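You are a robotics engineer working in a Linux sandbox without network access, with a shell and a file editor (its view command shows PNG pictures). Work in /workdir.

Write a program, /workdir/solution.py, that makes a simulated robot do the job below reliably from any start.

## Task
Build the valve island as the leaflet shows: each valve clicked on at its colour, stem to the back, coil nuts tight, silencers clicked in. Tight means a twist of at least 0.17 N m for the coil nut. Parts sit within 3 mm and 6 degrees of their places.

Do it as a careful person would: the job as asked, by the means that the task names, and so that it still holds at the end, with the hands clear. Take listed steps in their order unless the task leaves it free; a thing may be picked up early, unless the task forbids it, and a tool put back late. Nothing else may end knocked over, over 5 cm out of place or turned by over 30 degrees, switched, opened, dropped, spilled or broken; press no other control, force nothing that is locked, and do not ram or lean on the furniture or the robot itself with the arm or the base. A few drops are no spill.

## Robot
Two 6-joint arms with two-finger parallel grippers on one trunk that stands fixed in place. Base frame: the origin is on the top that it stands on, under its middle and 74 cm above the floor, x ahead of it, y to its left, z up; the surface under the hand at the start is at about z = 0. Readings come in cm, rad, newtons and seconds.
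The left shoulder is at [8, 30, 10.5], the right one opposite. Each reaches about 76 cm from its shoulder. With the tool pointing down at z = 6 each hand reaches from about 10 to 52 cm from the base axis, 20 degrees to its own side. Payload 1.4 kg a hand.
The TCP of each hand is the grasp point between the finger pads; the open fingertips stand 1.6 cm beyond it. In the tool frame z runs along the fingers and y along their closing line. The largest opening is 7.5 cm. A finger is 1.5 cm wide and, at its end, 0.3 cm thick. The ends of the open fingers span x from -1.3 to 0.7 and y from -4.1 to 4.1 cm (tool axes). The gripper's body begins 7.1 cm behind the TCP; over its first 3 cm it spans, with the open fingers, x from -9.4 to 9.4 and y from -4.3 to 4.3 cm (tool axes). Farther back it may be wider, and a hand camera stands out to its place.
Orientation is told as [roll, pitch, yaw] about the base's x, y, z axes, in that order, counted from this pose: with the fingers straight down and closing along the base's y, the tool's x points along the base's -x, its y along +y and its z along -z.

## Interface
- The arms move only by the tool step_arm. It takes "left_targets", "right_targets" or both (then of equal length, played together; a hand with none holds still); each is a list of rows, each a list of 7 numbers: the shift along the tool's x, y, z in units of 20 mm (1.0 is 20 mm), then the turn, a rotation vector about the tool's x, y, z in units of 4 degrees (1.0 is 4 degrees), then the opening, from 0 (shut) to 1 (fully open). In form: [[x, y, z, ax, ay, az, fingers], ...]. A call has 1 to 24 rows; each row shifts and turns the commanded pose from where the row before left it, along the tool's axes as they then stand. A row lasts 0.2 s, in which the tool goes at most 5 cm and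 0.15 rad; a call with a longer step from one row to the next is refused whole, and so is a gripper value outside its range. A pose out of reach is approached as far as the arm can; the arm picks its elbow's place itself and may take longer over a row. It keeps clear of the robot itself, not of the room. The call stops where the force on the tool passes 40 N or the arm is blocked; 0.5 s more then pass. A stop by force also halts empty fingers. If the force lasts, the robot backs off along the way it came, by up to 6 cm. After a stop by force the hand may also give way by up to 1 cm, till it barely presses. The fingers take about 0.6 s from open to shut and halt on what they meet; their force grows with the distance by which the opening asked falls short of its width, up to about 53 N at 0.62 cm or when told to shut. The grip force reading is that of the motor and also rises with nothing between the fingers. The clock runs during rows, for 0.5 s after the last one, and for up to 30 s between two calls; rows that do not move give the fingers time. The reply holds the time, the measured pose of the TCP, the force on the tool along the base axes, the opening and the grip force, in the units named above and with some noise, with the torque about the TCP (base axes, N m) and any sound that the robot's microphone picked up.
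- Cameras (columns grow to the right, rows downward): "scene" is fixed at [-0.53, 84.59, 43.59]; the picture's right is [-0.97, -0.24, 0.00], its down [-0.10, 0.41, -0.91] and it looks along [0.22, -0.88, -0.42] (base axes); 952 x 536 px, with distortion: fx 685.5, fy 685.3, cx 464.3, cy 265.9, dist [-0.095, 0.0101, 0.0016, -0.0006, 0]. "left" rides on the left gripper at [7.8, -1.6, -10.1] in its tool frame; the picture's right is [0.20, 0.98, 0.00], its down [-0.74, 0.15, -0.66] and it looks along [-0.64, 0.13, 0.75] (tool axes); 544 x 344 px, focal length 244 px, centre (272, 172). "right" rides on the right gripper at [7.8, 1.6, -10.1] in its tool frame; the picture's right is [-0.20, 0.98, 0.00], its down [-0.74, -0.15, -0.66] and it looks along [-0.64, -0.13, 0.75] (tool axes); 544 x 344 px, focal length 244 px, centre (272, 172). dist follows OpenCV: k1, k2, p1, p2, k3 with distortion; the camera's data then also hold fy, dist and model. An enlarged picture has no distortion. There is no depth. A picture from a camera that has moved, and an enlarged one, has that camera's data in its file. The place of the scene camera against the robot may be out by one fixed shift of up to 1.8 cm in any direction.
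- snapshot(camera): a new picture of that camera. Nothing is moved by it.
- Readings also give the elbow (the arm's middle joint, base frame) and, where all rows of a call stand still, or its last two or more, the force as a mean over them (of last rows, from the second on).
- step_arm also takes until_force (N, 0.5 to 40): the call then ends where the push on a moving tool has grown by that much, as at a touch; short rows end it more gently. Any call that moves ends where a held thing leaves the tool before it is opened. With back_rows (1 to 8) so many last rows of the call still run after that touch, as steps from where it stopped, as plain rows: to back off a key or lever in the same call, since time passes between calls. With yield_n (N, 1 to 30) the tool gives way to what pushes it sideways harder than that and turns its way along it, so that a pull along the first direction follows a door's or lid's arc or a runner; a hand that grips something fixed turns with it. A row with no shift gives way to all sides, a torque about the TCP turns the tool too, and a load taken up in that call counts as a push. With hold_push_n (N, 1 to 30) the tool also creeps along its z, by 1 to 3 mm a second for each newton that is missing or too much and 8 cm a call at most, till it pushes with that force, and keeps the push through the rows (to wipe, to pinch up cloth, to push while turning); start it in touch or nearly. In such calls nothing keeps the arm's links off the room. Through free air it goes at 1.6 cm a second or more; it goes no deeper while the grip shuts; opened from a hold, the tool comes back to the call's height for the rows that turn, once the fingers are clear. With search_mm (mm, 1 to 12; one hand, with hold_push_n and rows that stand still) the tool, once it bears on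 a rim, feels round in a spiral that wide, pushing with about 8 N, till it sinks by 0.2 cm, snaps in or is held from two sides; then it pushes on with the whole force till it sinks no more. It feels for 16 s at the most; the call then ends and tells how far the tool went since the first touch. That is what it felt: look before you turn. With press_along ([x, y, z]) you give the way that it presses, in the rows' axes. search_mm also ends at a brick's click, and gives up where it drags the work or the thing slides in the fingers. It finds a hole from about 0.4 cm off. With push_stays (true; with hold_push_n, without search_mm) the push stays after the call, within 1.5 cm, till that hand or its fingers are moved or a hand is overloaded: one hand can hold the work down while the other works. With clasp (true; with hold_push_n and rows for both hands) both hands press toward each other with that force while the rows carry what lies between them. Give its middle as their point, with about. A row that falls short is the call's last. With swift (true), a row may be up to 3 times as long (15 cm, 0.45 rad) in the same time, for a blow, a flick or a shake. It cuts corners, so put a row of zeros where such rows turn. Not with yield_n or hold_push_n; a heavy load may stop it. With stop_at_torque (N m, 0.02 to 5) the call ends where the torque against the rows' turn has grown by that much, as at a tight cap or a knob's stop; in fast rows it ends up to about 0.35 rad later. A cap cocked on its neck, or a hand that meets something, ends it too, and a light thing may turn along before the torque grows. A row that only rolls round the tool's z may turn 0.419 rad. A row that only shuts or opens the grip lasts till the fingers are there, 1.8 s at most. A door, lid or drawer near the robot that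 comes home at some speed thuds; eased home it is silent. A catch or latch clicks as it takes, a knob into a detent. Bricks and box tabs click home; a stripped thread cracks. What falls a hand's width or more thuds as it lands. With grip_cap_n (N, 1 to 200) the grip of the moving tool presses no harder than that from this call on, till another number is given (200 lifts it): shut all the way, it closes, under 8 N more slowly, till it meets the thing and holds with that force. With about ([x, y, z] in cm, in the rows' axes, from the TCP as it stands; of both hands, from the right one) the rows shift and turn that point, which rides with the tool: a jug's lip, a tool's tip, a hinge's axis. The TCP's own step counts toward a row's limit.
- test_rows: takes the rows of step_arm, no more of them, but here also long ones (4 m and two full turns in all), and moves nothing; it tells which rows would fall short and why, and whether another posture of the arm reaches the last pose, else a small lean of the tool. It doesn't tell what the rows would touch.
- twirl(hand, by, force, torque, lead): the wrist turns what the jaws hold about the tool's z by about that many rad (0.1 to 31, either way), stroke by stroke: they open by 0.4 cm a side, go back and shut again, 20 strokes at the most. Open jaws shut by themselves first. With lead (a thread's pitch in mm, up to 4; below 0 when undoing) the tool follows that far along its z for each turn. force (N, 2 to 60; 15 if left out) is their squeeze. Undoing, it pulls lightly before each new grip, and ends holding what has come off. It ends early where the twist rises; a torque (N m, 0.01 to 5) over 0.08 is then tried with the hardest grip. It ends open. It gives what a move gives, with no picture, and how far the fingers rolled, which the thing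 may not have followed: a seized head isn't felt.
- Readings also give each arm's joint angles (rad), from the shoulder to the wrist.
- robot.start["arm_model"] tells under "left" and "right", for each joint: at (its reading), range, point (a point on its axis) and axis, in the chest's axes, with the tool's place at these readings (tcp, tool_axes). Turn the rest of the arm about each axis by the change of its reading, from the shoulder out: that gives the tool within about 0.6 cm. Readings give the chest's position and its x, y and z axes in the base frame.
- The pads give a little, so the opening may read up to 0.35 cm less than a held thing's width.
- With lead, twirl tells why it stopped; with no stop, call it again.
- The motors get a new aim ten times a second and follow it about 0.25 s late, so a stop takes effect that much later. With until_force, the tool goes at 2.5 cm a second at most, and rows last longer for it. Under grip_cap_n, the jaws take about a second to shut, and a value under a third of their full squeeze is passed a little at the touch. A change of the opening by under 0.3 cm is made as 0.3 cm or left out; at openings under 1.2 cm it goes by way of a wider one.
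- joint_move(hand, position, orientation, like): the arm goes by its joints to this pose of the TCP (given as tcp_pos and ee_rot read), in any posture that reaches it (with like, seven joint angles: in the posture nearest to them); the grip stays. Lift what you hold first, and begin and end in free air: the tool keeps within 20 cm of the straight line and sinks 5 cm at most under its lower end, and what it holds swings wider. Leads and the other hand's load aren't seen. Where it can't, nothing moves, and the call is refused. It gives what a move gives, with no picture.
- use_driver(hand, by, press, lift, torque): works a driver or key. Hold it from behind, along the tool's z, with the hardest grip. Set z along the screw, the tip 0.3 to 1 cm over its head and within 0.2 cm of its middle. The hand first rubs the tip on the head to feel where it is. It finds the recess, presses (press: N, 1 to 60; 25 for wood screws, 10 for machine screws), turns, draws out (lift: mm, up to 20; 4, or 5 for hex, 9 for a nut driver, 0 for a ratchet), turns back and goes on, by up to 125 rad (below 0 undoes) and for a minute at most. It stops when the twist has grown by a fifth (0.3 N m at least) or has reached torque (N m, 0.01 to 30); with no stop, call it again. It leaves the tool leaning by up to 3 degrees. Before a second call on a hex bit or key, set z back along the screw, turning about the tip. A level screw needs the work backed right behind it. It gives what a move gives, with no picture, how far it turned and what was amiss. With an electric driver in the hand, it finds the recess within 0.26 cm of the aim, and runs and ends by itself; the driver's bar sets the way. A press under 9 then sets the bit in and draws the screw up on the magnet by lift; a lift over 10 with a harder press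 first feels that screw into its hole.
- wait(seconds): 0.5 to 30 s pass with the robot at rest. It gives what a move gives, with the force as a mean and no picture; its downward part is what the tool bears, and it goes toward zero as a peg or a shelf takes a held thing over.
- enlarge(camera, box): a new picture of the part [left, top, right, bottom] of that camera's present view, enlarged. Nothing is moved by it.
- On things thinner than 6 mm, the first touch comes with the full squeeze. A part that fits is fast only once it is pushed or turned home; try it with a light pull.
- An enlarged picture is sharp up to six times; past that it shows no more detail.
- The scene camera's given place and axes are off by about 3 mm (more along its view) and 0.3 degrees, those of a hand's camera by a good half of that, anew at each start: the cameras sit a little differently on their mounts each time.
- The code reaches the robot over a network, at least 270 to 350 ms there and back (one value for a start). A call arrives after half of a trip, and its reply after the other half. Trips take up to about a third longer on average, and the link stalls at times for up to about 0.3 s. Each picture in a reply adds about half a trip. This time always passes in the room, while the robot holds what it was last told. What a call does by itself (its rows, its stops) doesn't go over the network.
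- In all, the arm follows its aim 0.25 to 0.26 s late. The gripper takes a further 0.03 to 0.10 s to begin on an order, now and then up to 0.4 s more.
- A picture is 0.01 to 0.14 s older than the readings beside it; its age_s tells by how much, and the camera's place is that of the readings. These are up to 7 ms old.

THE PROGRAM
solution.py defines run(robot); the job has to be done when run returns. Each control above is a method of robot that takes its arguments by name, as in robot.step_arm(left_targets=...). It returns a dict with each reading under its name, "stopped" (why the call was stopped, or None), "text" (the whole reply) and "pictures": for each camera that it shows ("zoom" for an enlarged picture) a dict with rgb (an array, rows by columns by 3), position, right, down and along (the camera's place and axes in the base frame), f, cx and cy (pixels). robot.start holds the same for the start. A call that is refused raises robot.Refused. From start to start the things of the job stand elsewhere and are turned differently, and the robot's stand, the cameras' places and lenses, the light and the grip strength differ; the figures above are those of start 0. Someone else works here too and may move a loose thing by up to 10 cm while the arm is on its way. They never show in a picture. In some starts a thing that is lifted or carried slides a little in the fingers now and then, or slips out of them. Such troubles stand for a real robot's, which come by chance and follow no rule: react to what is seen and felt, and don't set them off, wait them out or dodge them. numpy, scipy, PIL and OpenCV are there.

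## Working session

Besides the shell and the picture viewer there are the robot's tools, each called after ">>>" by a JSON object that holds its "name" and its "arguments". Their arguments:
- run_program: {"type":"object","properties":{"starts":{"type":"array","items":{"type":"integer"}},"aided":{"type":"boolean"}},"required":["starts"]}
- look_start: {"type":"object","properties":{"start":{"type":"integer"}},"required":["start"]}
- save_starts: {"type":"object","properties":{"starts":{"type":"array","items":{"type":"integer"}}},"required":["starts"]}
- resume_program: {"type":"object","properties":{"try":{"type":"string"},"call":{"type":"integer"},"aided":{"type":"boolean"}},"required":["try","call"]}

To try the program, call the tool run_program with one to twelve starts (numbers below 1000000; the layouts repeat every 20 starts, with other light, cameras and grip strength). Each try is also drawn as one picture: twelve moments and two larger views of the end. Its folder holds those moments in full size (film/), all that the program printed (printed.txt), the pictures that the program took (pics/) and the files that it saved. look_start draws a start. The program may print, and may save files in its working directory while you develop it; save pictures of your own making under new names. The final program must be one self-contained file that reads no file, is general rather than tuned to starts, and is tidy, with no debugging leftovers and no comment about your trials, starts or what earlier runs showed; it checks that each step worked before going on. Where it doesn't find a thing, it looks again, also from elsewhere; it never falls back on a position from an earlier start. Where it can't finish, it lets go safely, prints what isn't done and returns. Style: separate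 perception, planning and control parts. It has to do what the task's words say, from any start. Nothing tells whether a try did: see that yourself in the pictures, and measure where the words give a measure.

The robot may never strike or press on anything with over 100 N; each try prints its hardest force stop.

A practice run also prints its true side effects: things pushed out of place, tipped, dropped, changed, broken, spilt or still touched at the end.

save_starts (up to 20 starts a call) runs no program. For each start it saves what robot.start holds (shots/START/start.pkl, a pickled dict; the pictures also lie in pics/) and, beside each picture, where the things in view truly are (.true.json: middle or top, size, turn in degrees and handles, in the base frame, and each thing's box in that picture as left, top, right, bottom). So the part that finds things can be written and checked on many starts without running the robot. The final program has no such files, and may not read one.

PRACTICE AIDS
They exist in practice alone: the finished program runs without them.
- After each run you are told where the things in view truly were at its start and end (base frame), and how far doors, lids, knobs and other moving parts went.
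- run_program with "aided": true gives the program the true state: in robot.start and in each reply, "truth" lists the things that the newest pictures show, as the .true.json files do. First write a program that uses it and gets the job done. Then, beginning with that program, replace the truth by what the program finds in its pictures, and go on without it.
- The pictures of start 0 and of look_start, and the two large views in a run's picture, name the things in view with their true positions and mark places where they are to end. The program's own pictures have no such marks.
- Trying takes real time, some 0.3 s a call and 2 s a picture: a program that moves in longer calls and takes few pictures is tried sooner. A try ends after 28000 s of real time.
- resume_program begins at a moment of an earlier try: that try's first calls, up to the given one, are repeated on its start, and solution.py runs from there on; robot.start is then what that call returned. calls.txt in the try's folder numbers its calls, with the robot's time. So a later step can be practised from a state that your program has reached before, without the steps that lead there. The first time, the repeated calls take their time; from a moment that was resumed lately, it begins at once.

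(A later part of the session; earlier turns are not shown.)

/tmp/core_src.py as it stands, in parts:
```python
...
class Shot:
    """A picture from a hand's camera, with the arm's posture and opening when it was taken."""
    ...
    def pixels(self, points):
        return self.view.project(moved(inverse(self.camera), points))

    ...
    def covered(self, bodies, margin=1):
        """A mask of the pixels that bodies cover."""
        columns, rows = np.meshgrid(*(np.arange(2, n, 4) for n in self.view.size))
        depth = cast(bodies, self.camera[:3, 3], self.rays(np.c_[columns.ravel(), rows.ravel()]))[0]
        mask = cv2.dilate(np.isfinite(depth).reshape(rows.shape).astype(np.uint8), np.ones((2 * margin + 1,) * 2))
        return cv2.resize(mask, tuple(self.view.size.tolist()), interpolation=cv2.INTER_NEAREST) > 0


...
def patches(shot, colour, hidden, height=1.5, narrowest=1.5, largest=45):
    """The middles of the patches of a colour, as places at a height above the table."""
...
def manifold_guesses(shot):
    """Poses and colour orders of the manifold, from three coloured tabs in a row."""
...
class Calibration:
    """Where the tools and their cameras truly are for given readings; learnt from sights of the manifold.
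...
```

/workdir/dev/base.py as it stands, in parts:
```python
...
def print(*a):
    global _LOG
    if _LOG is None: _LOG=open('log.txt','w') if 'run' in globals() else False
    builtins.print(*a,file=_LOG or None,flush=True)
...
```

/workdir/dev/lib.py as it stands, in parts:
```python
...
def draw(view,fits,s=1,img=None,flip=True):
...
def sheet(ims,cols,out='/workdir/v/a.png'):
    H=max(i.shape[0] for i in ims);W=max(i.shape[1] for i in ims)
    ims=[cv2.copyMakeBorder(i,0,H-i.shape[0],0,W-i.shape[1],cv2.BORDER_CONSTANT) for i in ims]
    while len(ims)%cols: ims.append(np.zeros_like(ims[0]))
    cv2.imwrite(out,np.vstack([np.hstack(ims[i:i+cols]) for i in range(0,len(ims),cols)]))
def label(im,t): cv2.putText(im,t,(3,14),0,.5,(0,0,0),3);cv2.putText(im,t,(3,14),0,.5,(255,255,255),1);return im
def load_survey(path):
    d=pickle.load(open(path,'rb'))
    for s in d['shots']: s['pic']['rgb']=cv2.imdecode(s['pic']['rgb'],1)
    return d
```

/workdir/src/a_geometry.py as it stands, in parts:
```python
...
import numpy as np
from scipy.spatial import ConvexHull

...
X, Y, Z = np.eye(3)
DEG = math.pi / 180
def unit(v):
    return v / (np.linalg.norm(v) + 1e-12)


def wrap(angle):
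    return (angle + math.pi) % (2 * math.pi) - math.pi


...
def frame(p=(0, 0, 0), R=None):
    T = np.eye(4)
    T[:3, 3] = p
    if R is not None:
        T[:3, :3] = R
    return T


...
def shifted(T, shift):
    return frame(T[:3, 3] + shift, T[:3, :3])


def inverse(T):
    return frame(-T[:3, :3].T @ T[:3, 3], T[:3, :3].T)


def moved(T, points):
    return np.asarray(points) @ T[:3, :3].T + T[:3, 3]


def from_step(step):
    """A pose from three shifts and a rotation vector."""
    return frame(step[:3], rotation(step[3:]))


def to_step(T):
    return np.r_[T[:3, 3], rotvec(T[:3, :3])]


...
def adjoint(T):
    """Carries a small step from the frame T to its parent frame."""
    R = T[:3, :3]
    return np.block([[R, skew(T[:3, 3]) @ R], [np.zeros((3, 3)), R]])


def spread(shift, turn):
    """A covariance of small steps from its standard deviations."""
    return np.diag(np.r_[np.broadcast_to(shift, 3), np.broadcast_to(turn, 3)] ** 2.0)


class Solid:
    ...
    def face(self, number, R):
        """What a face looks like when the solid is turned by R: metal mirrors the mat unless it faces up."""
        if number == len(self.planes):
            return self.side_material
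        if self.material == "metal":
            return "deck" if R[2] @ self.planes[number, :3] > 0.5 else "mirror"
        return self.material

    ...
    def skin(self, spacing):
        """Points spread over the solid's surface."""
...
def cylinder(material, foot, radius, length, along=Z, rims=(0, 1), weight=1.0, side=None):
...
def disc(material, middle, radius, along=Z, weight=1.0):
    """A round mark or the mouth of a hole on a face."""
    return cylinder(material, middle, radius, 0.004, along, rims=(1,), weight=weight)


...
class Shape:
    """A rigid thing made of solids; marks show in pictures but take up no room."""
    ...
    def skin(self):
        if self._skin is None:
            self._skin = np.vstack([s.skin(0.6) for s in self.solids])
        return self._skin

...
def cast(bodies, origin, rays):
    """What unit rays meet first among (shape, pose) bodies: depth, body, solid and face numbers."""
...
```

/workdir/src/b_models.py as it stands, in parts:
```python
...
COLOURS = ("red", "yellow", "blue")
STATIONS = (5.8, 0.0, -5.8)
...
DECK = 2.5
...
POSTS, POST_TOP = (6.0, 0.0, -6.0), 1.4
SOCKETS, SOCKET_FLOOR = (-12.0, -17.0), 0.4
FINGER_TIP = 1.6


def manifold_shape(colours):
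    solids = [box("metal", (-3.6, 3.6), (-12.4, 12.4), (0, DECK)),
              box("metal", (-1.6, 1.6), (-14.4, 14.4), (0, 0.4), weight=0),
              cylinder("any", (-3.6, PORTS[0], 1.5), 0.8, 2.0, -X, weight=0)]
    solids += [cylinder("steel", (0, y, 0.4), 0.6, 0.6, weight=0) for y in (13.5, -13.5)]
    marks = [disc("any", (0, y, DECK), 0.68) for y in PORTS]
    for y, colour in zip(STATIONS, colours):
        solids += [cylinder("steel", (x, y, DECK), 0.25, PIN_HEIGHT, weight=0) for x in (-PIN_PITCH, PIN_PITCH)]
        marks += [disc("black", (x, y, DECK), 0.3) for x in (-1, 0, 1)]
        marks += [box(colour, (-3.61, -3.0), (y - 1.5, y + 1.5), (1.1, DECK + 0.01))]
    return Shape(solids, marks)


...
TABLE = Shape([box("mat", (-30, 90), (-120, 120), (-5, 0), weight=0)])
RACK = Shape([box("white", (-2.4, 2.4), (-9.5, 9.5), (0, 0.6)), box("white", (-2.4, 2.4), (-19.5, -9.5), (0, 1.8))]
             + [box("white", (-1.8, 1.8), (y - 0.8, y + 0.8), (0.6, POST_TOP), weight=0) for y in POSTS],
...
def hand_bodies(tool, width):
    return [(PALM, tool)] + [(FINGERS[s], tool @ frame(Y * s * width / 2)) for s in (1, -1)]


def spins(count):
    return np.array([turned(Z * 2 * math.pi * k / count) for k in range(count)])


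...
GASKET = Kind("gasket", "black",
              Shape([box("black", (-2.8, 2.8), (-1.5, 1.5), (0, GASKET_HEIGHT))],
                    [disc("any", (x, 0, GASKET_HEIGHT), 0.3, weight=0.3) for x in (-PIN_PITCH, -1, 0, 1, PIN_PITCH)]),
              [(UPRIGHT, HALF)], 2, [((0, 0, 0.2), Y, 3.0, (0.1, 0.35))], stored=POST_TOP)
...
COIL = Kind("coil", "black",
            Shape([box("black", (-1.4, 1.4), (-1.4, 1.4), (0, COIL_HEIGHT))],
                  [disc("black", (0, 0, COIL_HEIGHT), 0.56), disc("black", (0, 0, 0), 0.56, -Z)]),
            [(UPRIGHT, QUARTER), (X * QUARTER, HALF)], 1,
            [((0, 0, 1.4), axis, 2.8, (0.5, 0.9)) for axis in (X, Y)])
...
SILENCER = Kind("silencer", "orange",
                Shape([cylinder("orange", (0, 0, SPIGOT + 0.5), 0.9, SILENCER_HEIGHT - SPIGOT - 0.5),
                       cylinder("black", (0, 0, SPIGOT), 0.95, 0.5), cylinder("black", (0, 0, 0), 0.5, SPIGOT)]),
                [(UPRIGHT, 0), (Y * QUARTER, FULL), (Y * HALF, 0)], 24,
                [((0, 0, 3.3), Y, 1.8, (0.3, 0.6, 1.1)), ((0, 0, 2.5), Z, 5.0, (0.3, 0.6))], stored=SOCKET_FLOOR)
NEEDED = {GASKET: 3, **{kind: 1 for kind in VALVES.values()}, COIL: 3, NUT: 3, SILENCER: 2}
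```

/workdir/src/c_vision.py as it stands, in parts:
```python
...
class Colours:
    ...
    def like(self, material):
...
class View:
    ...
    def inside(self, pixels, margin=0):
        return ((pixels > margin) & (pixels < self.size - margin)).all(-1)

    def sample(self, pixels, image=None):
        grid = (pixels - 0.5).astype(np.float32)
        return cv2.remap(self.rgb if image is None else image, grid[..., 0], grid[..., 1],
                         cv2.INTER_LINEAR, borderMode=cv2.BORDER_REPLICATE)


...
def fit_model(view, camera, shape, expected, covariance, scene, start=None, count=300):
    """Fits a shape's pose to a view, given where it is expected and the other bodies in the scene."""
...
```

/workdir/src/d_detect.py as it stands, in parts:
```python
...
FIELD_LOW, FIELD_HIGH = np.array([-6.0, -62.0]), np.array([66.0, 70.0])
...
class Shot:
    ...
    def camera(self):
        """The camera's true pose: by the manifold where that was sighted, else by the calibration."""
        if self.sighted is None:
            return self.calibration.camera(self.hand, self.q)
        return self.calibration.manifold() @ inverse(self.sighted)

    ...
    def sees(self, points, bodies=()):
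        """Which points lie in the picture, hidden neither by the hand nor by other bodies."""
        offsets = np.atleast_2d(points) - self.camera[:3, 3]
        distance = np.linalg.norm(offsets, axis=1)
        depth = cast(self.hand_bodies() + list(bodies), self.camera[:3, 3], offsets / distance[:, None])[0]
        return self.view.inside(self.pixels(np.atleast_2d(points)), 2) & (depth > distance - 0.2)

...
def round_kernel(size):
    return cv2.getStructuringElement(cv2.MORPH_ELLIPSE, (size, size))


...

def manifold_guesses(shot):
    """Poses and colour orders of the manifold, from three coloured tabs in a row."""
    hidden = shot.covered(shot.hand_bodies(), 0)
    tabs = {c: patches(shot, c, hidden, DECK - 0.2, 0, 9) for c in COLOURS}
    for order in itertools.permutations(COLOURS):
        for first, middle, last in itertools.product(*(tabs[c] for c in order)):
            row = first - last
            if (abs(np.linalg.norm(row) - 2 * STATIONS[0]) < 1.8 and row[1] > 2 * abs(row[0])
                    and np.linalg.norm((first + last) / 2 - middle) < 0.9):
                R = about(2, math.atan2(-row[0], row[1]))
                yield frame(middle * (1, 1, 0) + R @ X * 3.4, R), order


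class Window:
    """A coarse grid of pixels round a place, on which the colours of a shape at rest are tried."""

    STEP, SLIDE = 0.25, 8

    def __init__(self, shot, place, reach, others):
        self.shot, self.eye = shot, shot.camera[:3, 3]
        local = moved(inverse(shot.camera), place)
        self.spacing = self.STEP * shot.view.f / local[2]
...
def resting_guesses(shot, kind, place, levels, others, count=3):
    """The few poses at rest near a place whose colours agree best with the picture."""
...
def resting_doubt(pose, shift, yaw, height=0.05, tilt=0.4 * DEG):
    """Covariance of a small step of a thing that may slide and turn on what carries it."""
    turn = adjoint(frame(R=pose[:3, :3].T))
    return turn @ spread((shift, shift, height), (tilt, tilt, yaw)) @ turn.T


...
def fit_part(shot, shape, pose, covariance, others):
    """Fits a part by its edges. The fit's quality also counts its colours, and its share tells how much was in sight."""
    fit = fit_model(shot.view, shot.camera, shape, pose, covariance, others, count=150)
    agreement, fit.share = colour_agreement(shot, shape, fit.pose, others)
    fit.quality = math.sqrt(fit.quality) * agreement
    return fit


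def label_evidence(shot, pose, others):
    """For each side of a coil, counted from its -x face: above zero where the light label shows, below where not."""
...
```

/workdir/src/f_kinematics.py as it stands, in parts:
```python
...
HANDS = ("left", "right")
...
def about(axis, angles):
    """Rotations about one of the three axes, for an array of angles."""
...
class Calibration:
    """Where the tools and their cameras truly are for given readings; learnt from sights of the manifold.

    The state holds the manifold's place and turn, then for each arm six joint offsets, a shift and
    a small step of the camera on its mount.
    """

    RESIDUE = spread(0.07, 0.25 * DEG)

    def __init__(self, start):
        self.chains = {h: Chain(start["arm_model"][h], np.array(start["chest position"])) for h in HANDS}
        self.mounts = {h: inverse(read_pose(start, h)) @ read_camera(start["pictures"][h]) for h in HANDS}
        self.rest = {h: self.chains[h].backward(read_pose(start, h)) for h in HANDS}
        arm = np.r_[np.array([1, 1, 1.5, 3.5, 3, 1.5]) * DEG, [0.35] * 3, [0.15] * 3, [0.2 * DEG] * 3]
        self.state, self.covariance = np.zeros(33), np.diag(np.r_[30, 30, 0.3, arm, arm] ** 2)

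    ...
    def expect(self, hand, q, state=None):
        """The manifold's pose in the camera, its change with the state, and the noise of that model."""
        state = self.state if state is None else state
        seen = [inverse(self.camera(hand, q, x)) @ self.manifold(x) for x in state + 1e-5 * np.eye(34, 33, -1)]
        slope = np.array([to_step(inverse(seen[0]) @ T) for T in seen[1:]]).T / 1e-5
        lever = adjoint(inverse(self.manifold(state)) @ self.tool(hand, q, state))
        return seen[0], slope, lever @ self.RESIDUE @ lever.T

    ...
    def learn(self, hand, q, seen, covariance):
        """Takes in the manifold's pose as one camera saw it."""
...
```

```bash
cd /workdir/dev; cat > t.py <<'E'
from lib import *
ims=[]
for st,ks in ((16,(2,3,4,9,10)),(8,(2,)),(13,(3,)),(10,(3,))):
    d=load_survey(f'../runs/013_start{st}/survey.pkl');cal=Calibration(d['start'])
    for i in ks:
        s=d['shots'][i];sh=Shot(s['pic'],s['h'],s['width'],cal);Fs=[]
        hidden=sh.covered(sh.hand_bodies(),0)
        for P,order in manifold_guesses(sh):
            A=adjoint(frame([-3.4,0,2.5]));cov=A@spread((.3,.3,.8),(4*DEG,4*DEG,2*DEG))@A.T
            if order==COLOURS: Fs.append(fit_model(sh.view,sh.camera,manifold_shape(order),P,cov,sh.hand_bodies()+[(TABLE,np.eye(4))]))
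        im=draw(sh.view,Fs,flip=False)
        cv2.drawContours(im,cv2.findContours(hidden.astype(np.uint8),1,1)[0],-1,(255,255,0),1)
        for c in COLOURS:
            for p in patches(sh,c,hidden,2.3,0,9): cv2.circle(im,tuple(int(v) for v in sh.pixels(p)),5,(255,255,255),1)
        ims.append(label(im[::-1,::-1].copy(),f'{st} {i}'))
sheet(ims,3)
E
python t.py
```

```text
(no output)
```

View /workdir/v/a.png

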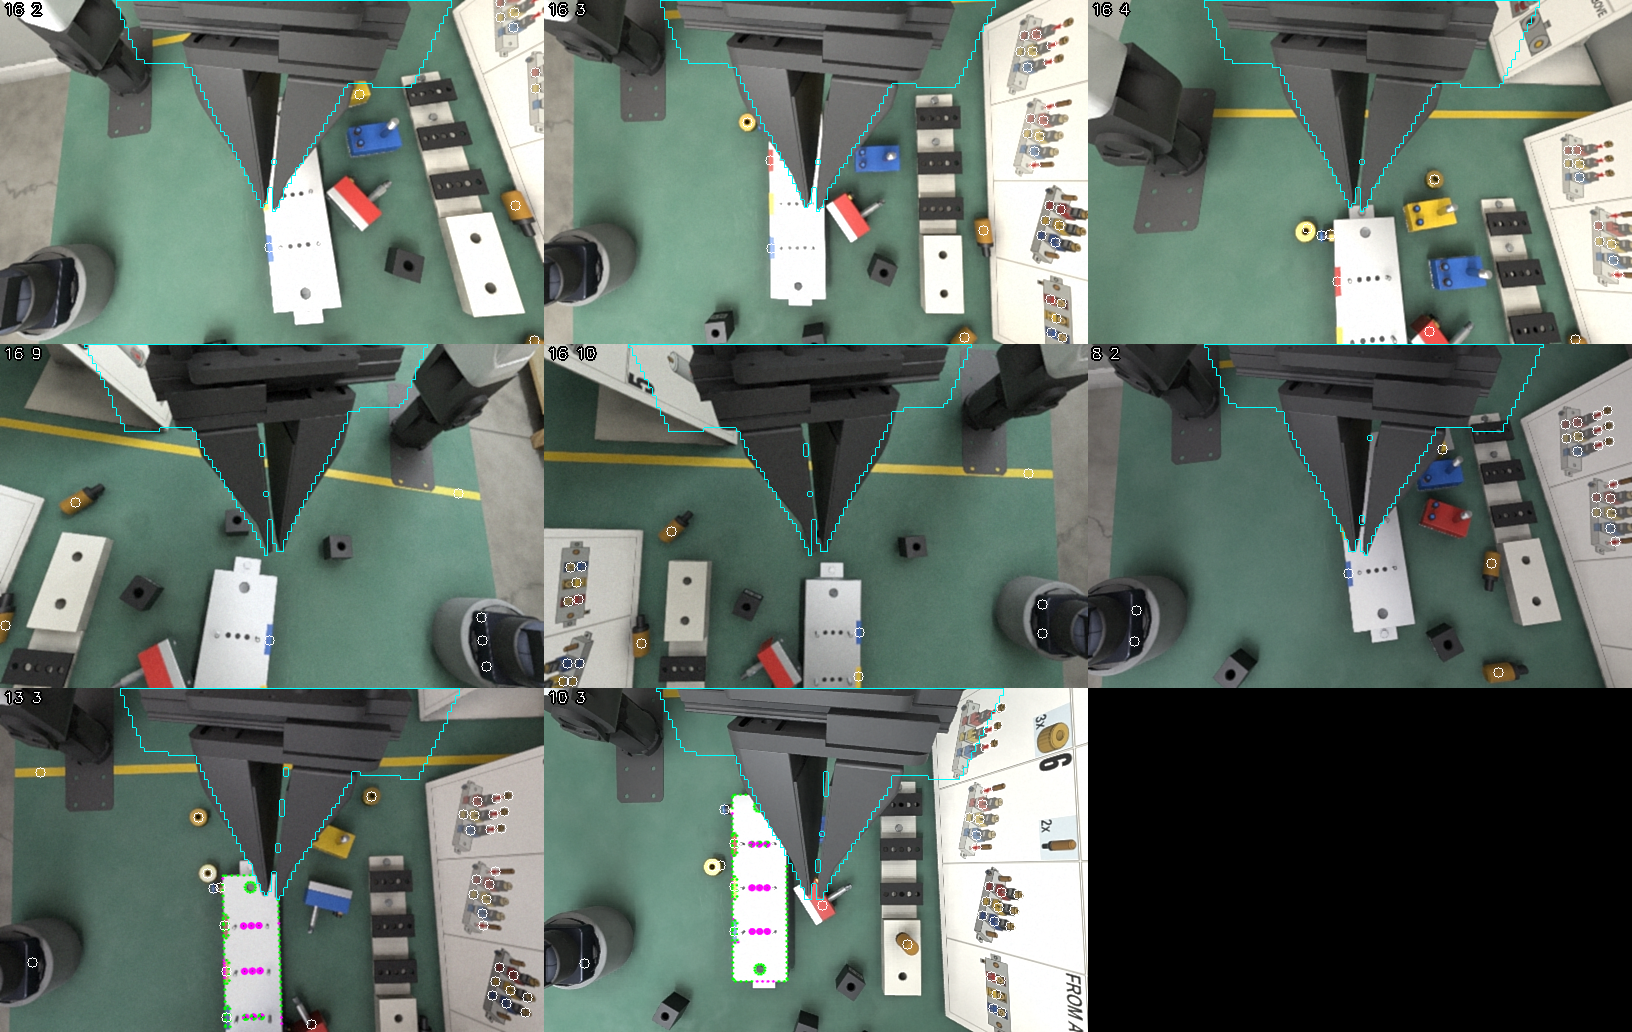

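```bash
cd /workdir; python - <<'E'
p='/workdir/src/d_detect.py';s=open(p).read()
i=s.index('def manifold_guesses');j=s.index('class Window')
s=s[:i]+'''def manifold_guesses(shot):
    """Poses and colour orders of the manifold, from pairs of coloured tabs that have the mat before them."""
    hidden, mat = shot.covered(shot.hand_bodies(), 0), shot.colours.like("mat").astype(np.float32)
    tabs = {c: [p for p in patches(shot, c, hidden, DECK - 0.2, 0, 9)
                if shot.view.sample(shot.pixels(p - np.outer((1.5, 2, 3), X))[None], mat).max() > 0.5] for c in COLOURS}
    for order in itertools.permutations(COLOURS):
        for i, j in itertools.combinations(range(3), 2):
            for first, second in itertools.product(tabs[order[i]], tabs[order[j]]):
                row = first - second
                if abs(np.linalg.norm(row) / (STATIONS[i] - STATIONS[j]) - 1) < 0.17 and row[1] > 2 * abs(row[0]):
                    R = about(2, math.atan2(-row[0], row[1]))
                    yield frame((first + second) * (0.5, 0.5, 0) + R @ (3.4, -(STATIONS[i] + STATIONS[j]) / 2, 0), R), order


'''+s[j:]
open(p,'w').write(s)
p='/workdir/src/b_models.py';s=open(p).read()
s=s.replace('marks += [disc("black", (x, y, DECK), 0.3) for x in (-1, 0, 1)]','marks += [disc("any", (x, y, DECK), 0.3) for x in (-1, 0, 1)]')
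s=s.replace('''FINGER_TIP = 1.6
''','''LEAFLET_SLOPE = 1.9
FINGER_TIP = 1.6
''')
s=s.replace('''RACK = Shape(''','''TRUNK = Shape([cylinder("any", (0, 0, 0), 4.8, 6), cylinder("any", (0, 0, 6), 3.5, 60)])
RACK = Shape(''')
open(p,'w').write(s)
p='/workdir/src/a_geometry.py';s=open(p).read()
s=s.replace('from scipy.spatial import ConvexHull','from scipy import ndimage\nfrom scipy.spatial import ConvexHull')
open(p,'w').write(s)
E
cat > src/e_scene.py <<'E'


# ======================================================================================
# Perception: the scene as it is known from all pictures
# ======================================================================================

GOOD_PART, GOOD_MANIFOLD = 0.55, 0.55
WORK_ZONE = 37


class Part:
    """A part; while it is held, grip is its pose in the tool's frame."""

    def __init__(self, kind, pose, quality):
        self.kind, self.pose, self.quality = kind, pose, quality
        self.grip, self.mounted = None, False
        self.label = np.zeros(4)

    @property
    def middle(self):
        return moved(self.pose, self.kind.body)

    @property
    def label_known(self):
        second, first = np.sort(self.label)[-2:]
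        return first - second > 1.2

    def weigh_label(self, shot, others):
        """Adds a picture's evidence on a coil's label, and turns the pose so that the label is on its -x face."""
        self.label += label_evidence(shot, self.pose, others)
        side = int(self.label.argmax())
        self.pose, self.label = self.pose @ spins(4)[side], np.roll(self.label, -side)


class Clutter:
    """What else stands on the table: wherever no picture has shown the bare mat, or a known thing, behind a place."""

    CELL = 0.5
    LEVELS = np.array([0.3, 1.0, 2.0, 3.5, 5.0, 7.0, 9.0, 11.0, 13.0])

    def __init__(self):
        axes = [np.arange(low, high, self.CELL) for low, high in zip(FIELD_LOW, FIELD_HIGH)]
        self.upright = np.stack(np.meshgrid(*axes, self.LEVELS, indexing="ij"), -1).astype(np.float32)
        self.leaning = self.upright + np.outer(self.LEVELS / LEAFLET_SLOPE, X).astype(np.float32)
        self.unseen = np.ones((2, *self.upright.shape[:3]), bool)
        self._field = None

    def carve(self, shot, known, held=()):
        floor = np.maximum(shot.colours.like("mat"), shot.colours.like("yellow")) > 0.3
        floor = cv2.morphologyEx((floor | shot.covered(known)).astype(np.uint8), cv2.MORPH_CLOSE, round_kernel(5))
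        floor = (floor > 0) & ~shot.covered(shot.hand_bodies() + list(held))
        for points, unseen in zip((self.upright, self.leaning), self.unseen):
            pixels = shot.pixels(points[unseen])
            free = shot.view.inside(pixels)
            free[free] = floor[tuple(pixels[free, ::-1].astype(int).T)]
            unseen[unseen] = ~free
        self._field = None

    def heights(self):
        """Columns where something may stand, and slopes where a leaflet may lean."""
        columns = np.r_[0, self.LEVELS[1:], self.LEVELS[-1] + 1][np.cumprod(self.unseen[0], axis=2).sum(2)]
        columns = ndimage.grey_opening(columns, size=(2, 2))
        leaning = ndimage.binary_opening(self.unseen[1].all(2), np.ones((3, 16)))
        leaning[:int((24 - FIELD_LOW[0]) / self.CELL)] = False
        behind = np.cumsum(np.cumsum(leaning, axis=0) > 0, axis=0) * self.CELL
        return np.where(behind > 0, np.minimum(behind * LEAFLET_SLOPE, 27), columns)

    def distance(self, points):
        if self._field is None:
            heights = self.heights()[..., None]
            empty = (np.arange(64) * self.CELL > heights) | (heights == 0)
            self._field = (ndimage.distance_transform_edt(empty) * self.CELL - 0.25).astype(np.float32)
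        index = (points - np.r_[FIELD_LOW, 0]) / self.CELL
        return ndimage.map_coordinates(self._field, index.T, order=1, mode="nearest")


class Scene:
    def __init__(self, calibration):
        self.calibration = calibration
        self.colours, self.manifold_shape, self.rack = None, None, None
        self.parts, self.clutter = [], Clutter()

    @property
    def manifold(self):
        return self.calibration.manifold()

    def bodies(self, without=None):
        """The known things, but for the table and for what is held."""
        fixed = [(self.manifold_shape, self.manifold)] + ([] if self.rack is None else [(RACK, self.rack)])
        return fixed + [(p.kind.shape, p.pose) for p in self.parts if p is not without and p.grip is None]

    def surroundings(self, shot, without=None):
        """Everything that shows in a shot, but for one part."""
        held = [(p.kind.shape, shot.tool @ p.grip) for p in self.parts if p.grip is not None and p is not without]
        return shot.hand_bodies() + self.bodies(without) + held + [(TABLE, np.eye(4))]

    def loose(self, kind):
        return [p for p in self.parts if p.kind is kind and not p.mounted]

    def missing(self, kind):
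        return NEEDED[kind] - sum(p.kind is kind for p in self.parts)

    def find_manifold(self, shots):
        """Looks for the manifold by its tabs and takes in the best sight of it."""
        lever = adjoint(frame((-3.4, 0, DECK)))
        doubt, sights = lever @ spread((0.3, 0.3, 0.8), (4 * DEG, 4 * DEG, 2 * DEG)) @ lever.T, []
        for shot in shots:
            others = shot.hand_bodies() + [(TABLE, np.eye(4))]
            for pose, order in manifold_guesses(shot):
                if self.colours in (None, order):
                    fit = fit_model(shot.view, shot.camera, manifold_shape(order), pose, doubt, others)
                    if fit.quality > GOOD_MANIFOLD and fit.count > 100:
                        sights.append((fit.quality * math.sqrt(fit.count), fit, shot, order))
        if not sights:
            return False
        _, fit, shot, order = max(sights, key=lambda sight: sight[0])
        if self.colours is None:
            self.colours, self.manifold_shape = order, manifold_shape(order)
            self.calibration.state[:3] = *fit.pose[:2, 3], math.atan2(fit.pose[1, 0], fit.pose[0, 0])
        self._learn(shot, fit)
        return True

    def sight_manifold(self, shot):
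        """Fits the manifold where it is expected, and learns from that where the camera is."""
        doubt = 6 * self.calibration.doubt(shot.hand, shot.q)
        others = [b for b in self.surroundings(shot) if b[0] is not self.manifold_shape]
        fit = fit_model(shot.view, shot.camera, self.manifold_shape, self.manifold, doubt, others)
        if fit.quality > GOOD_MANIFOLD and fit.count > 80:
            self._learn(shot, fit)
        return shot.sighted is not None

    def _learn(self, shot, fit):
        seen = inverse(shot.camera) @ fit.pose
        self.calibration.learn(shot.hand, shot.q, seen, fit.covariance)
        shot.sighted = self.calibration.blend(shot.hand, shot.q, seen, fit.covariance)

    def levels(self, kind, way, place):
        """The heights at which a part that is seen at a place may rest."""
        levels = {0.0}
        if way == 0 and kind.stored is not None and (self.rack is None or RACK.distance(
                moved(inverse(self.rack), place[None]))[0] < 1.5):
            levels = {kind.stored} if kind is SILENCER else {0.0, kind.stored}
        for offset in np.array([(0, 0), (1, 0), (-1, 0), (0, 1), (0, -1)]):
            fixed = self.bodies()[:2 if self.rack is not None else 1] + [(p.kind.shape, p.pose) for p in self.parts if p.mounted]
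            depth = cast(fixed, np.r_[place[:2] + offset, 20], -Z[None])[0][0]
            if np.isfinite(depth):
                levels.add(round(20 - depth, 1))
        return sorted(levels)

    def _judge(self, kind, pose, shots, without=None):
        """Fits a guess in the first shot and checks it in the two others that show it best."""
        def fitted(shot, start, shift, yaw):
            return fit_part(shot, kind.shape, start, resting_doubt(start, shift, yaw), self.surroundings(shot, without))

        fits = [fitted(shots[0], pose, 0.25, 7 * DEG)]
        pose, middle = fits[0].pose, moved(fits[0].pose, kind.body)
        if fits[0].quality < 0.7 * GOOD_PART or fits[0].share < 0.5:
            return 0.0, pose
        corners = moved(pose, kind.shape.solids[0].corners)
        showing = [s for s in shots[1:] if s.sees(corners).mean() > 0.8]
        showing.sort(key=lambda s: np.linalg.norm(s.camera[:3, 3] - middle))
        fits += [fit for fit in (fitted(s, pose, 0.2, 4 * DEG) for s in showing[:2]) if fit.share > 0.6]
        places = np.array([moved(fit.pose, kind.body) for fit in fits])
        qualities = np.array([fit.quality for fit in fits])
        mean = np.average(places, axis=0, weights=qualities ** 2 + 1e-9)
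        scatter = np.linalg.norm(places - mean, axis=1).mean()
        return (qualities.mean() + qualities.max()) / 2 - 0.3 * max(0, scatter - 0.12), shifted(pose, mean - middle)

    def identify(self, kinds, place, shots, without=None):
        """The part that best explains a patch of colour in the first shot, or None."""
        others, found = self.surroundings(shots[0], without)[:-1], []
        for kind in kinds:
            for pose in resting_guesses(shots[0], kind, place, lambda k, way: self.levels(k, way, place), others):
                quality, pose = self._judge(kind, pose, shots, without)
                found.append(Part(kind, pose, quality))
        best = max(found, key=lambda part: part.quality, default=None)
        return best if best and best.quality > GOOD_PART else None

    def search(self, shots, near=None):
        """Looks in shots for the parts that are missing: in the work zone, or round a place."""
        hidden = [shot.covered(self.surroundings(shot)[:-1]) for shot in shots]
        for colour in dict.fromkeys(kind.colour for kind in NEEDED if self.missing(kind) > 0):
            kinds = [kind for kind in NEEDED if kind.colour == colour]
            seeds = [(shot, place) for shot, mask in zip(shots, hidden) for place in patches(shot, colour, mask)
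                     if self._may_lie_at(place, near)]
            seeds.sort(key=lambda seed: np.linalg.norm(seed[0].camera[:3, 3] - seed[1]))
            found, refused = [], []
            for shot, place in seeds:
                ray = unit(place - shot.camera[:3, 3])[None]
                if (np.isfinite(cast([(p.kind.shape, p.pose) for p in found], shot.camera[:3, 3], ray)[0][0])
                        or sum(np.linalg.norm(place - other) < 2 for other in refused) >= 4):
                    continue
                part = self.identify(kinds, place, [shot] + [s for s in shots if s is not shot])
                if part and all(np.linalg.norm(part.middle - p.middle) > 1.7 for p in found + self.parts):
                    found.append(part)
                else:
                    refused.append(place)
            for part in sorted(found, key=lambda p: -p.quality):
                if self.missing(part.kind) > 0:
                    self.parts.append(part)
                    for shot in shots if part.kind is COIL else ():
                        part.weigh_label(shot, self.surroundings(shot, part))

    def _may_lie_at(self, place, near):
        x, y, _ = moved(inverse(self.manifold), place)
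        if near is not None:
            return np.linalg.norm(place - near) < 16
        return abs(y) < WORK_ZONE and x < 29 and np.linalg.norm(place[:2]) > 5

    def find_rack(self, shots):
        """Fits the rack under the gaskets that it holds."""
        sights = []
        for gasket, post in itertools.product([p for p in self.loose(GASKET) if p.pose[2, 3] > 1], POSTS):
            pose = frame(gasket.pose[:3, 3] * (1, 1, 0), self.manifold[:3, :3]) @ frame(-Y * post)
            for shot in sorted(shots, key=lambda s: -s.sees(moved(pose, RACK.skin[::20])).mean())[:2]:
                fit = fit_model(shot.view, shot.camera, RACK, pose, resting_doubt(pose, 0.3, 2 * DEG), self.surroundings(shot))
                sights.append((fit.quality * math.sqrt(fit.count), fit.quality, fit.pose))
        _, quality, pose = max(sights, key=lambda sight: sight[0], default=(0, 0, None))
        self.rack = pose if quality > 0.45 else None

    def carve(self, shots):
        for shot in shots:
            held = [(p.kind.shape, shot.tool @ p.grip) for p in self.parts if p.grip is not None]
            self.clutter.carve(shot, self.bodies(), held)
E
cat >> src/f_kinematics.py <<'E'

    def blend(self, hand, q, seen, covariance):
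        """The likeliest pose of the manifold in the camera, from a sight of it and from the model."""
        expected, _, noise = self.expect(hand, q)
        return expected @ from_step(noise @ np.linalg.solve(noise + covariance, to_step(inverse(expected) @ seen)))
E
sed -i 's/RESIDUE = spread(0.07, 0.25 \* DEG)/RESIDUE = spread(0.09, 0.35 * DEG)/' src/f_kinematics.py
cd dev; cat > d1.py <<'E'
from lib import *
NAMES={'black gasket':'gasket','solenoid coil':'coil'}
def digest(path,verbose=True):
    d=load_survey(path);cal=Calibration(d['start']);sc=Scene(cal);t=[time.time()]
    shots=[Shot(s['pic'],s['h'],s['width'],cal) for s in d['shots']]
    ok=[]
    for h in HANDS:
        S=[s for s in shots if s.hand==h]
        if sc.find_manifold(S):
            ok+=S
            for s in S:
                if s.sighted is None: sc.sight_manifold(s)
    t.append(time.time())
    sc.search(ok);t.append(time.time());sc.find_rack(ok);sc.carve(ok);t.append(time.time())
    truth={}
    for s in d['shots']:
        for o in s['truth'] or []: truth[(o['name'],tuple(o['centre']))]=o
    print(path[8:-11],'shots',len(ok),'sighted',sum(s.sighted is not None for s in shots),'man',cal.state[:3],'rack',None if sc.rack is None else sc.rack[:2,3],'t',np.diff(t).round(1),'missing',{k.name:sc.missing(k) for k in NEEDED if sc.missing(k)})
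    out=[]
    for p in sc.parts:
        c=moved(p.pose,p.kind.shape.middle)
        o=min((o for o in truth.values() if NAMES.get(o['name'],o['name'])==p.kind.name),key=lambda o:np.linalg.norm(c-o['centre']))
        x=''
        if p.kind is COIL: x=' lab%s %d'%(p.label.round(1),wrap(math.atan2(p.pose[1,0],p.pose[0,0])-(o['yaw']+90)*DEG)/DEG)
        out.append('%s %.2f e%.2f%s'%(p.kind.name[:6],p.quality,np.linalg.norm(c-o['centre']),x))
    if verbose: print('   ',' | '.join(out))
    return sc,ok
if __name__=='__main__':
  ims=[]
  for path in sorted(glob.glob(sys.argv[1])):
    sc,shots=digest(path)
    H=sc.clutter.heights();im=cv2.applyColorMap(np.uint8(np.clip(H*9+(H>0)*30,0,255)),cv2.COLORMAP_JET);im=cv2.resize(im,None,fx=2,fy=2,interpolation=0)
    for s,T in sc.bodies():
        for so in s.solids: cv2.polylines(im,[cv2.convexHull(np.int32((moved(T,so.corners)[:,:2]-FIELD_LOW)[:,::-1]*4+1))],True,(255,255,255))
    ims.append(label(im[::-1,::-1].copy(),path[8:-11]))
  sheet(ims,3)
E
python d1.py '../runs/01[03]_start*/survey.pkl'
```

```text
010_start0 shots 7 sighted 4 man [24.203 12.368 -0.002] rack [43.106 17.397] t [ 2.1 14.3  0.6] missing {'coil': 2, 'silencer': 1}
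    gasket 0.75 e0.51 | gasket 0.71 e1.54 | coil 0.71 e0.43 lab[ 0.2  0.   0.  -0.2] 1 | gasket 0.70 e1.46 | red va 0.78 e0.43 | yellow 0.83 e0.28 | blue v 0.87 e0.49 | coil n 0.84 e0.52 | coil n 0.79 e0.22 | coil n 0.71 e37.73 | silenc 0.61 e0.45
013_start10 shots 14 sighted 6 man [24.381  7.938  0.005] rack [43.362 13.002] t [ 2.1 24.8  0.9] missing {}
    coil 0.92 e0.29 lab[ 0.2 -0.4  0.   0. ] 0 | coil 0.90 e0.07 lab[ 0.  -0.9 -1.9 -0.9] -9 | coil 0.75 e0.41 lab[ 0.  -0.  -1.3 -1.3] -90 | gasket 0.73 e0.35 | gasket 0.73 e1.58 | gasket 0.72 e0.36 | red va 0.78 e0.37 | yellow 0.79 e0.21 | blue v 0.87 e0.20 | coil n 0.82 e0.25 | coil n 0.81 e0.23 | coil n 0.79 e17.17 | silenc 0.61 e0.20 | silenc 0.57 e0.29
013_start13 shots 14 sighted 5 man [29.067 -2.163 -0.002] rack [48.005  2.809] t [ 2.2 19.5  1. ] missing {'silencer': 1}
    coil 0.93 e0.17 lab[ 0.  0. -2. -1.] -81 | coil 0.87 e0.19 lab[ 0.  -0.3 -1.6 -1.2] -90 | coil 0.86 e0.11 lab[ 0.7  0.   0.  -0.2] 1 | gasket 0.75 e0.39 | gasket 0.72 e0.32 | gasket 0.71 e0.33 | red va 0.80 e0.21 | yellow 0.77 e0.29 | blue v 0.82 e0.24 | coil n 0.79 e47.37 | coil n 0.78 e42.74 | coil n 0.76 e44.00 | silenc 0.58 e0.39
013_start16 shots 14 sighted 6 man [29.145  7.928 -0.003] rack [48.483 12.764] t [ 1.5 22.3  0.8] missing {}
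    coil 0.89 e0.17 lab[ 0.  0. -2. -4.] 89 | coil 0.86 e0.37 lab[ 1.2  0.  -0.5 -0. ] 0 | gasket 0.75 e0.09 | coil 0.73 e0.19 lab[ 0.  -0.8 -1.6 -0.6] 89 | gasket 0.70 e1.56 | gasket 0.67 e1.69 | red va 0.79 e0.11 | yellow 0.73 e0.15 | blue v 0.83 e0.22 | coil n 0.77 e15.77 | coil n 0.75 e0.20 | coil n 0.75 e9.48 | silenc 0.67 e0.09 | silenc 0.62 e0.13
013_start19 shots 14 sighted 6 man [29.409 -2.16   0.001] rack [48.052  2.902] t [ 2.1 26.1  0.9] missing {'silencer': 1}
    coil 0.91 e0.09 lab[ 0.   0.  -0.2 -0.5] 0 | coil 0.91 e0.17 lab[ 0.   0.  -1.9 -0.8] 128 | gasket 0.73 e0.09 | coil 0.73 e0.13 lab[ 1.2 -0.   0.  -0.7] 0 | gasket 0.69 e0.15 | gasket 0.68 e1.68 | red va 0.84 e0.18 | yellow 0.65 e0.08 | blue v 0.88 e0.18 | coil n 0.84 e0.32 | coil n 0.82 e0.18 | coil n 0.80 e0.18 | silenc 0.63 e0.06
013_start5 shots 14 sighted 6 man [24.5   -7.356 -0.004] rack [43.605 -2.421] t [ 2.  26.4  1. ] missing {'silencer': 1}
    coil 0.84 e0.51 lab[ 0.  -0.8 -2.1 -0.2] 88 | coil 0.76 e0.34 lab[ 0. -0.  0.  0.] -89 | coil 0.75 e0.32 lab[ 0.  -0.8  0.  -0.3] 70 | gasket 0.73 e0.37 | gasket 0.72 e0.40 | gasket 0.72 e0.38 | red va 0.75 e0.34 | yellow 0.74 e0.32 | blue v 0.80 e0.40 | coil n 0.81 e0.24 | coil n 0.77 e0.13 | coil n 0.74 e0.44 | silenc 0.58 e0.38
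013_start8 shots 14 sighted 6 man [29.072  7.8    0.001] rack [47.773 12.987] t [ 2.1 27.1  0.8] missing {}
    coil 0.94 e0.24 lab[ 0.  0. -2. -1.] -153 | coil 0.91 e0.16 lab[ 0.   0.   0.  -0.6] 1 | coil 0.78 e0.17 lab[ 0.  -1.5 -1.9  0. ] 89 | gasket 0.72 e0.52 | gasket 0.70 e1.46 | gasket 0.70 e0.51 | red va 0.78 e0.13 | yellow 0.80 e0.26 | blue v 0.81 e0.19 | coil n 0.85 e0.21 | coil n 0.73 e4.64 | coil n 0.73 e6.48 | silenc 0.73 e0.28 | silenc 0.56 e0.49
```

View /workdir/v/a.png

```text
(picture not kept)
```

```bash
cd /workdir/dev; cat > t.py <<'E'
from lib import *
ims=[];H={}
for path in sorted(glob.glob('../runs/01[03]_start*/survey.pkl')):
    d=load_survey(path);cal=Calibration(d['start']);sc=Scene(cal)
    shots=[Shot(s['pic'],s['h'],s['width'],cal) for s in d['shots']];ok=[]
    for h in HANDS:
        S=[s for s in shots if s.hand==h]
        if sc.find_manifold(S):
            ok+=S
            for s in S:
                if s.sighted is None: sc.sight_manifold(s)
    truth={(o['name'],tuple(o['centre'])):o for s in d['shots'] for o in s['truth'] or []}
    for nm in ('silencer','coil nut'):
      n=0
      for o in truth.values():
        if o['name']!=nm: continue
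        c=np.array(o['centre'])+(0,0,.4)
        for s in sorted(ok,key=lambda s:np.linalg.norm(s.camera[:3,3]-c))[:6]:
            if s.sees(c+np.array([[0,0,0],[2,2,0],[-2,2,0],[2,-2,0],[-2,-2,0]])).all():
                u,v=s.pixels(c).astype(int);g=np.stack(np.meshgrid(np.linspace(-24,24,130)+u,np.linspace(-24,24,130)+v),-1)
                im=np.clip(s.view.sample(g)*s.view.balance,0,255).astype(np.uint8)[:,:,::-1].copy()
                w=np.s_[v-8:v+9,u-8:u+9];m=(s.colours.hue[w]<75)&(s.colours.chroma[w]>.25)
                if m.sum()>5:
                    k=[np.median(a[w][m]) for a in (s.colours.hue,s.colours.chroma,s.colours.value)];H.setdefault(nm,[]).append(k)
                    if n<6: ims.append(label(im,'%d %.2f %.1f'%tuple(k)));n+=1
for k,v in H.items(): print(k,np.percentile(v,[0,10,50,90,100],axis=0).T)
sheet(ims,12)
E
python t.py
```

```text
silencer [[34.976 35.73  36.523 37.512 38.517]
 [ 0.598  0.613  0.629  0.644  0.66 ]
 [ 0.763  0.865  1.02   1.114  1.199]]
coil nut [[41.465 42.559 43.763 56.997 64.27 ]
 [ 0.283  0.345  0.528  0.55   0.635]
 [ 0.611  0.95   1.247  1.939  2.296]]
```

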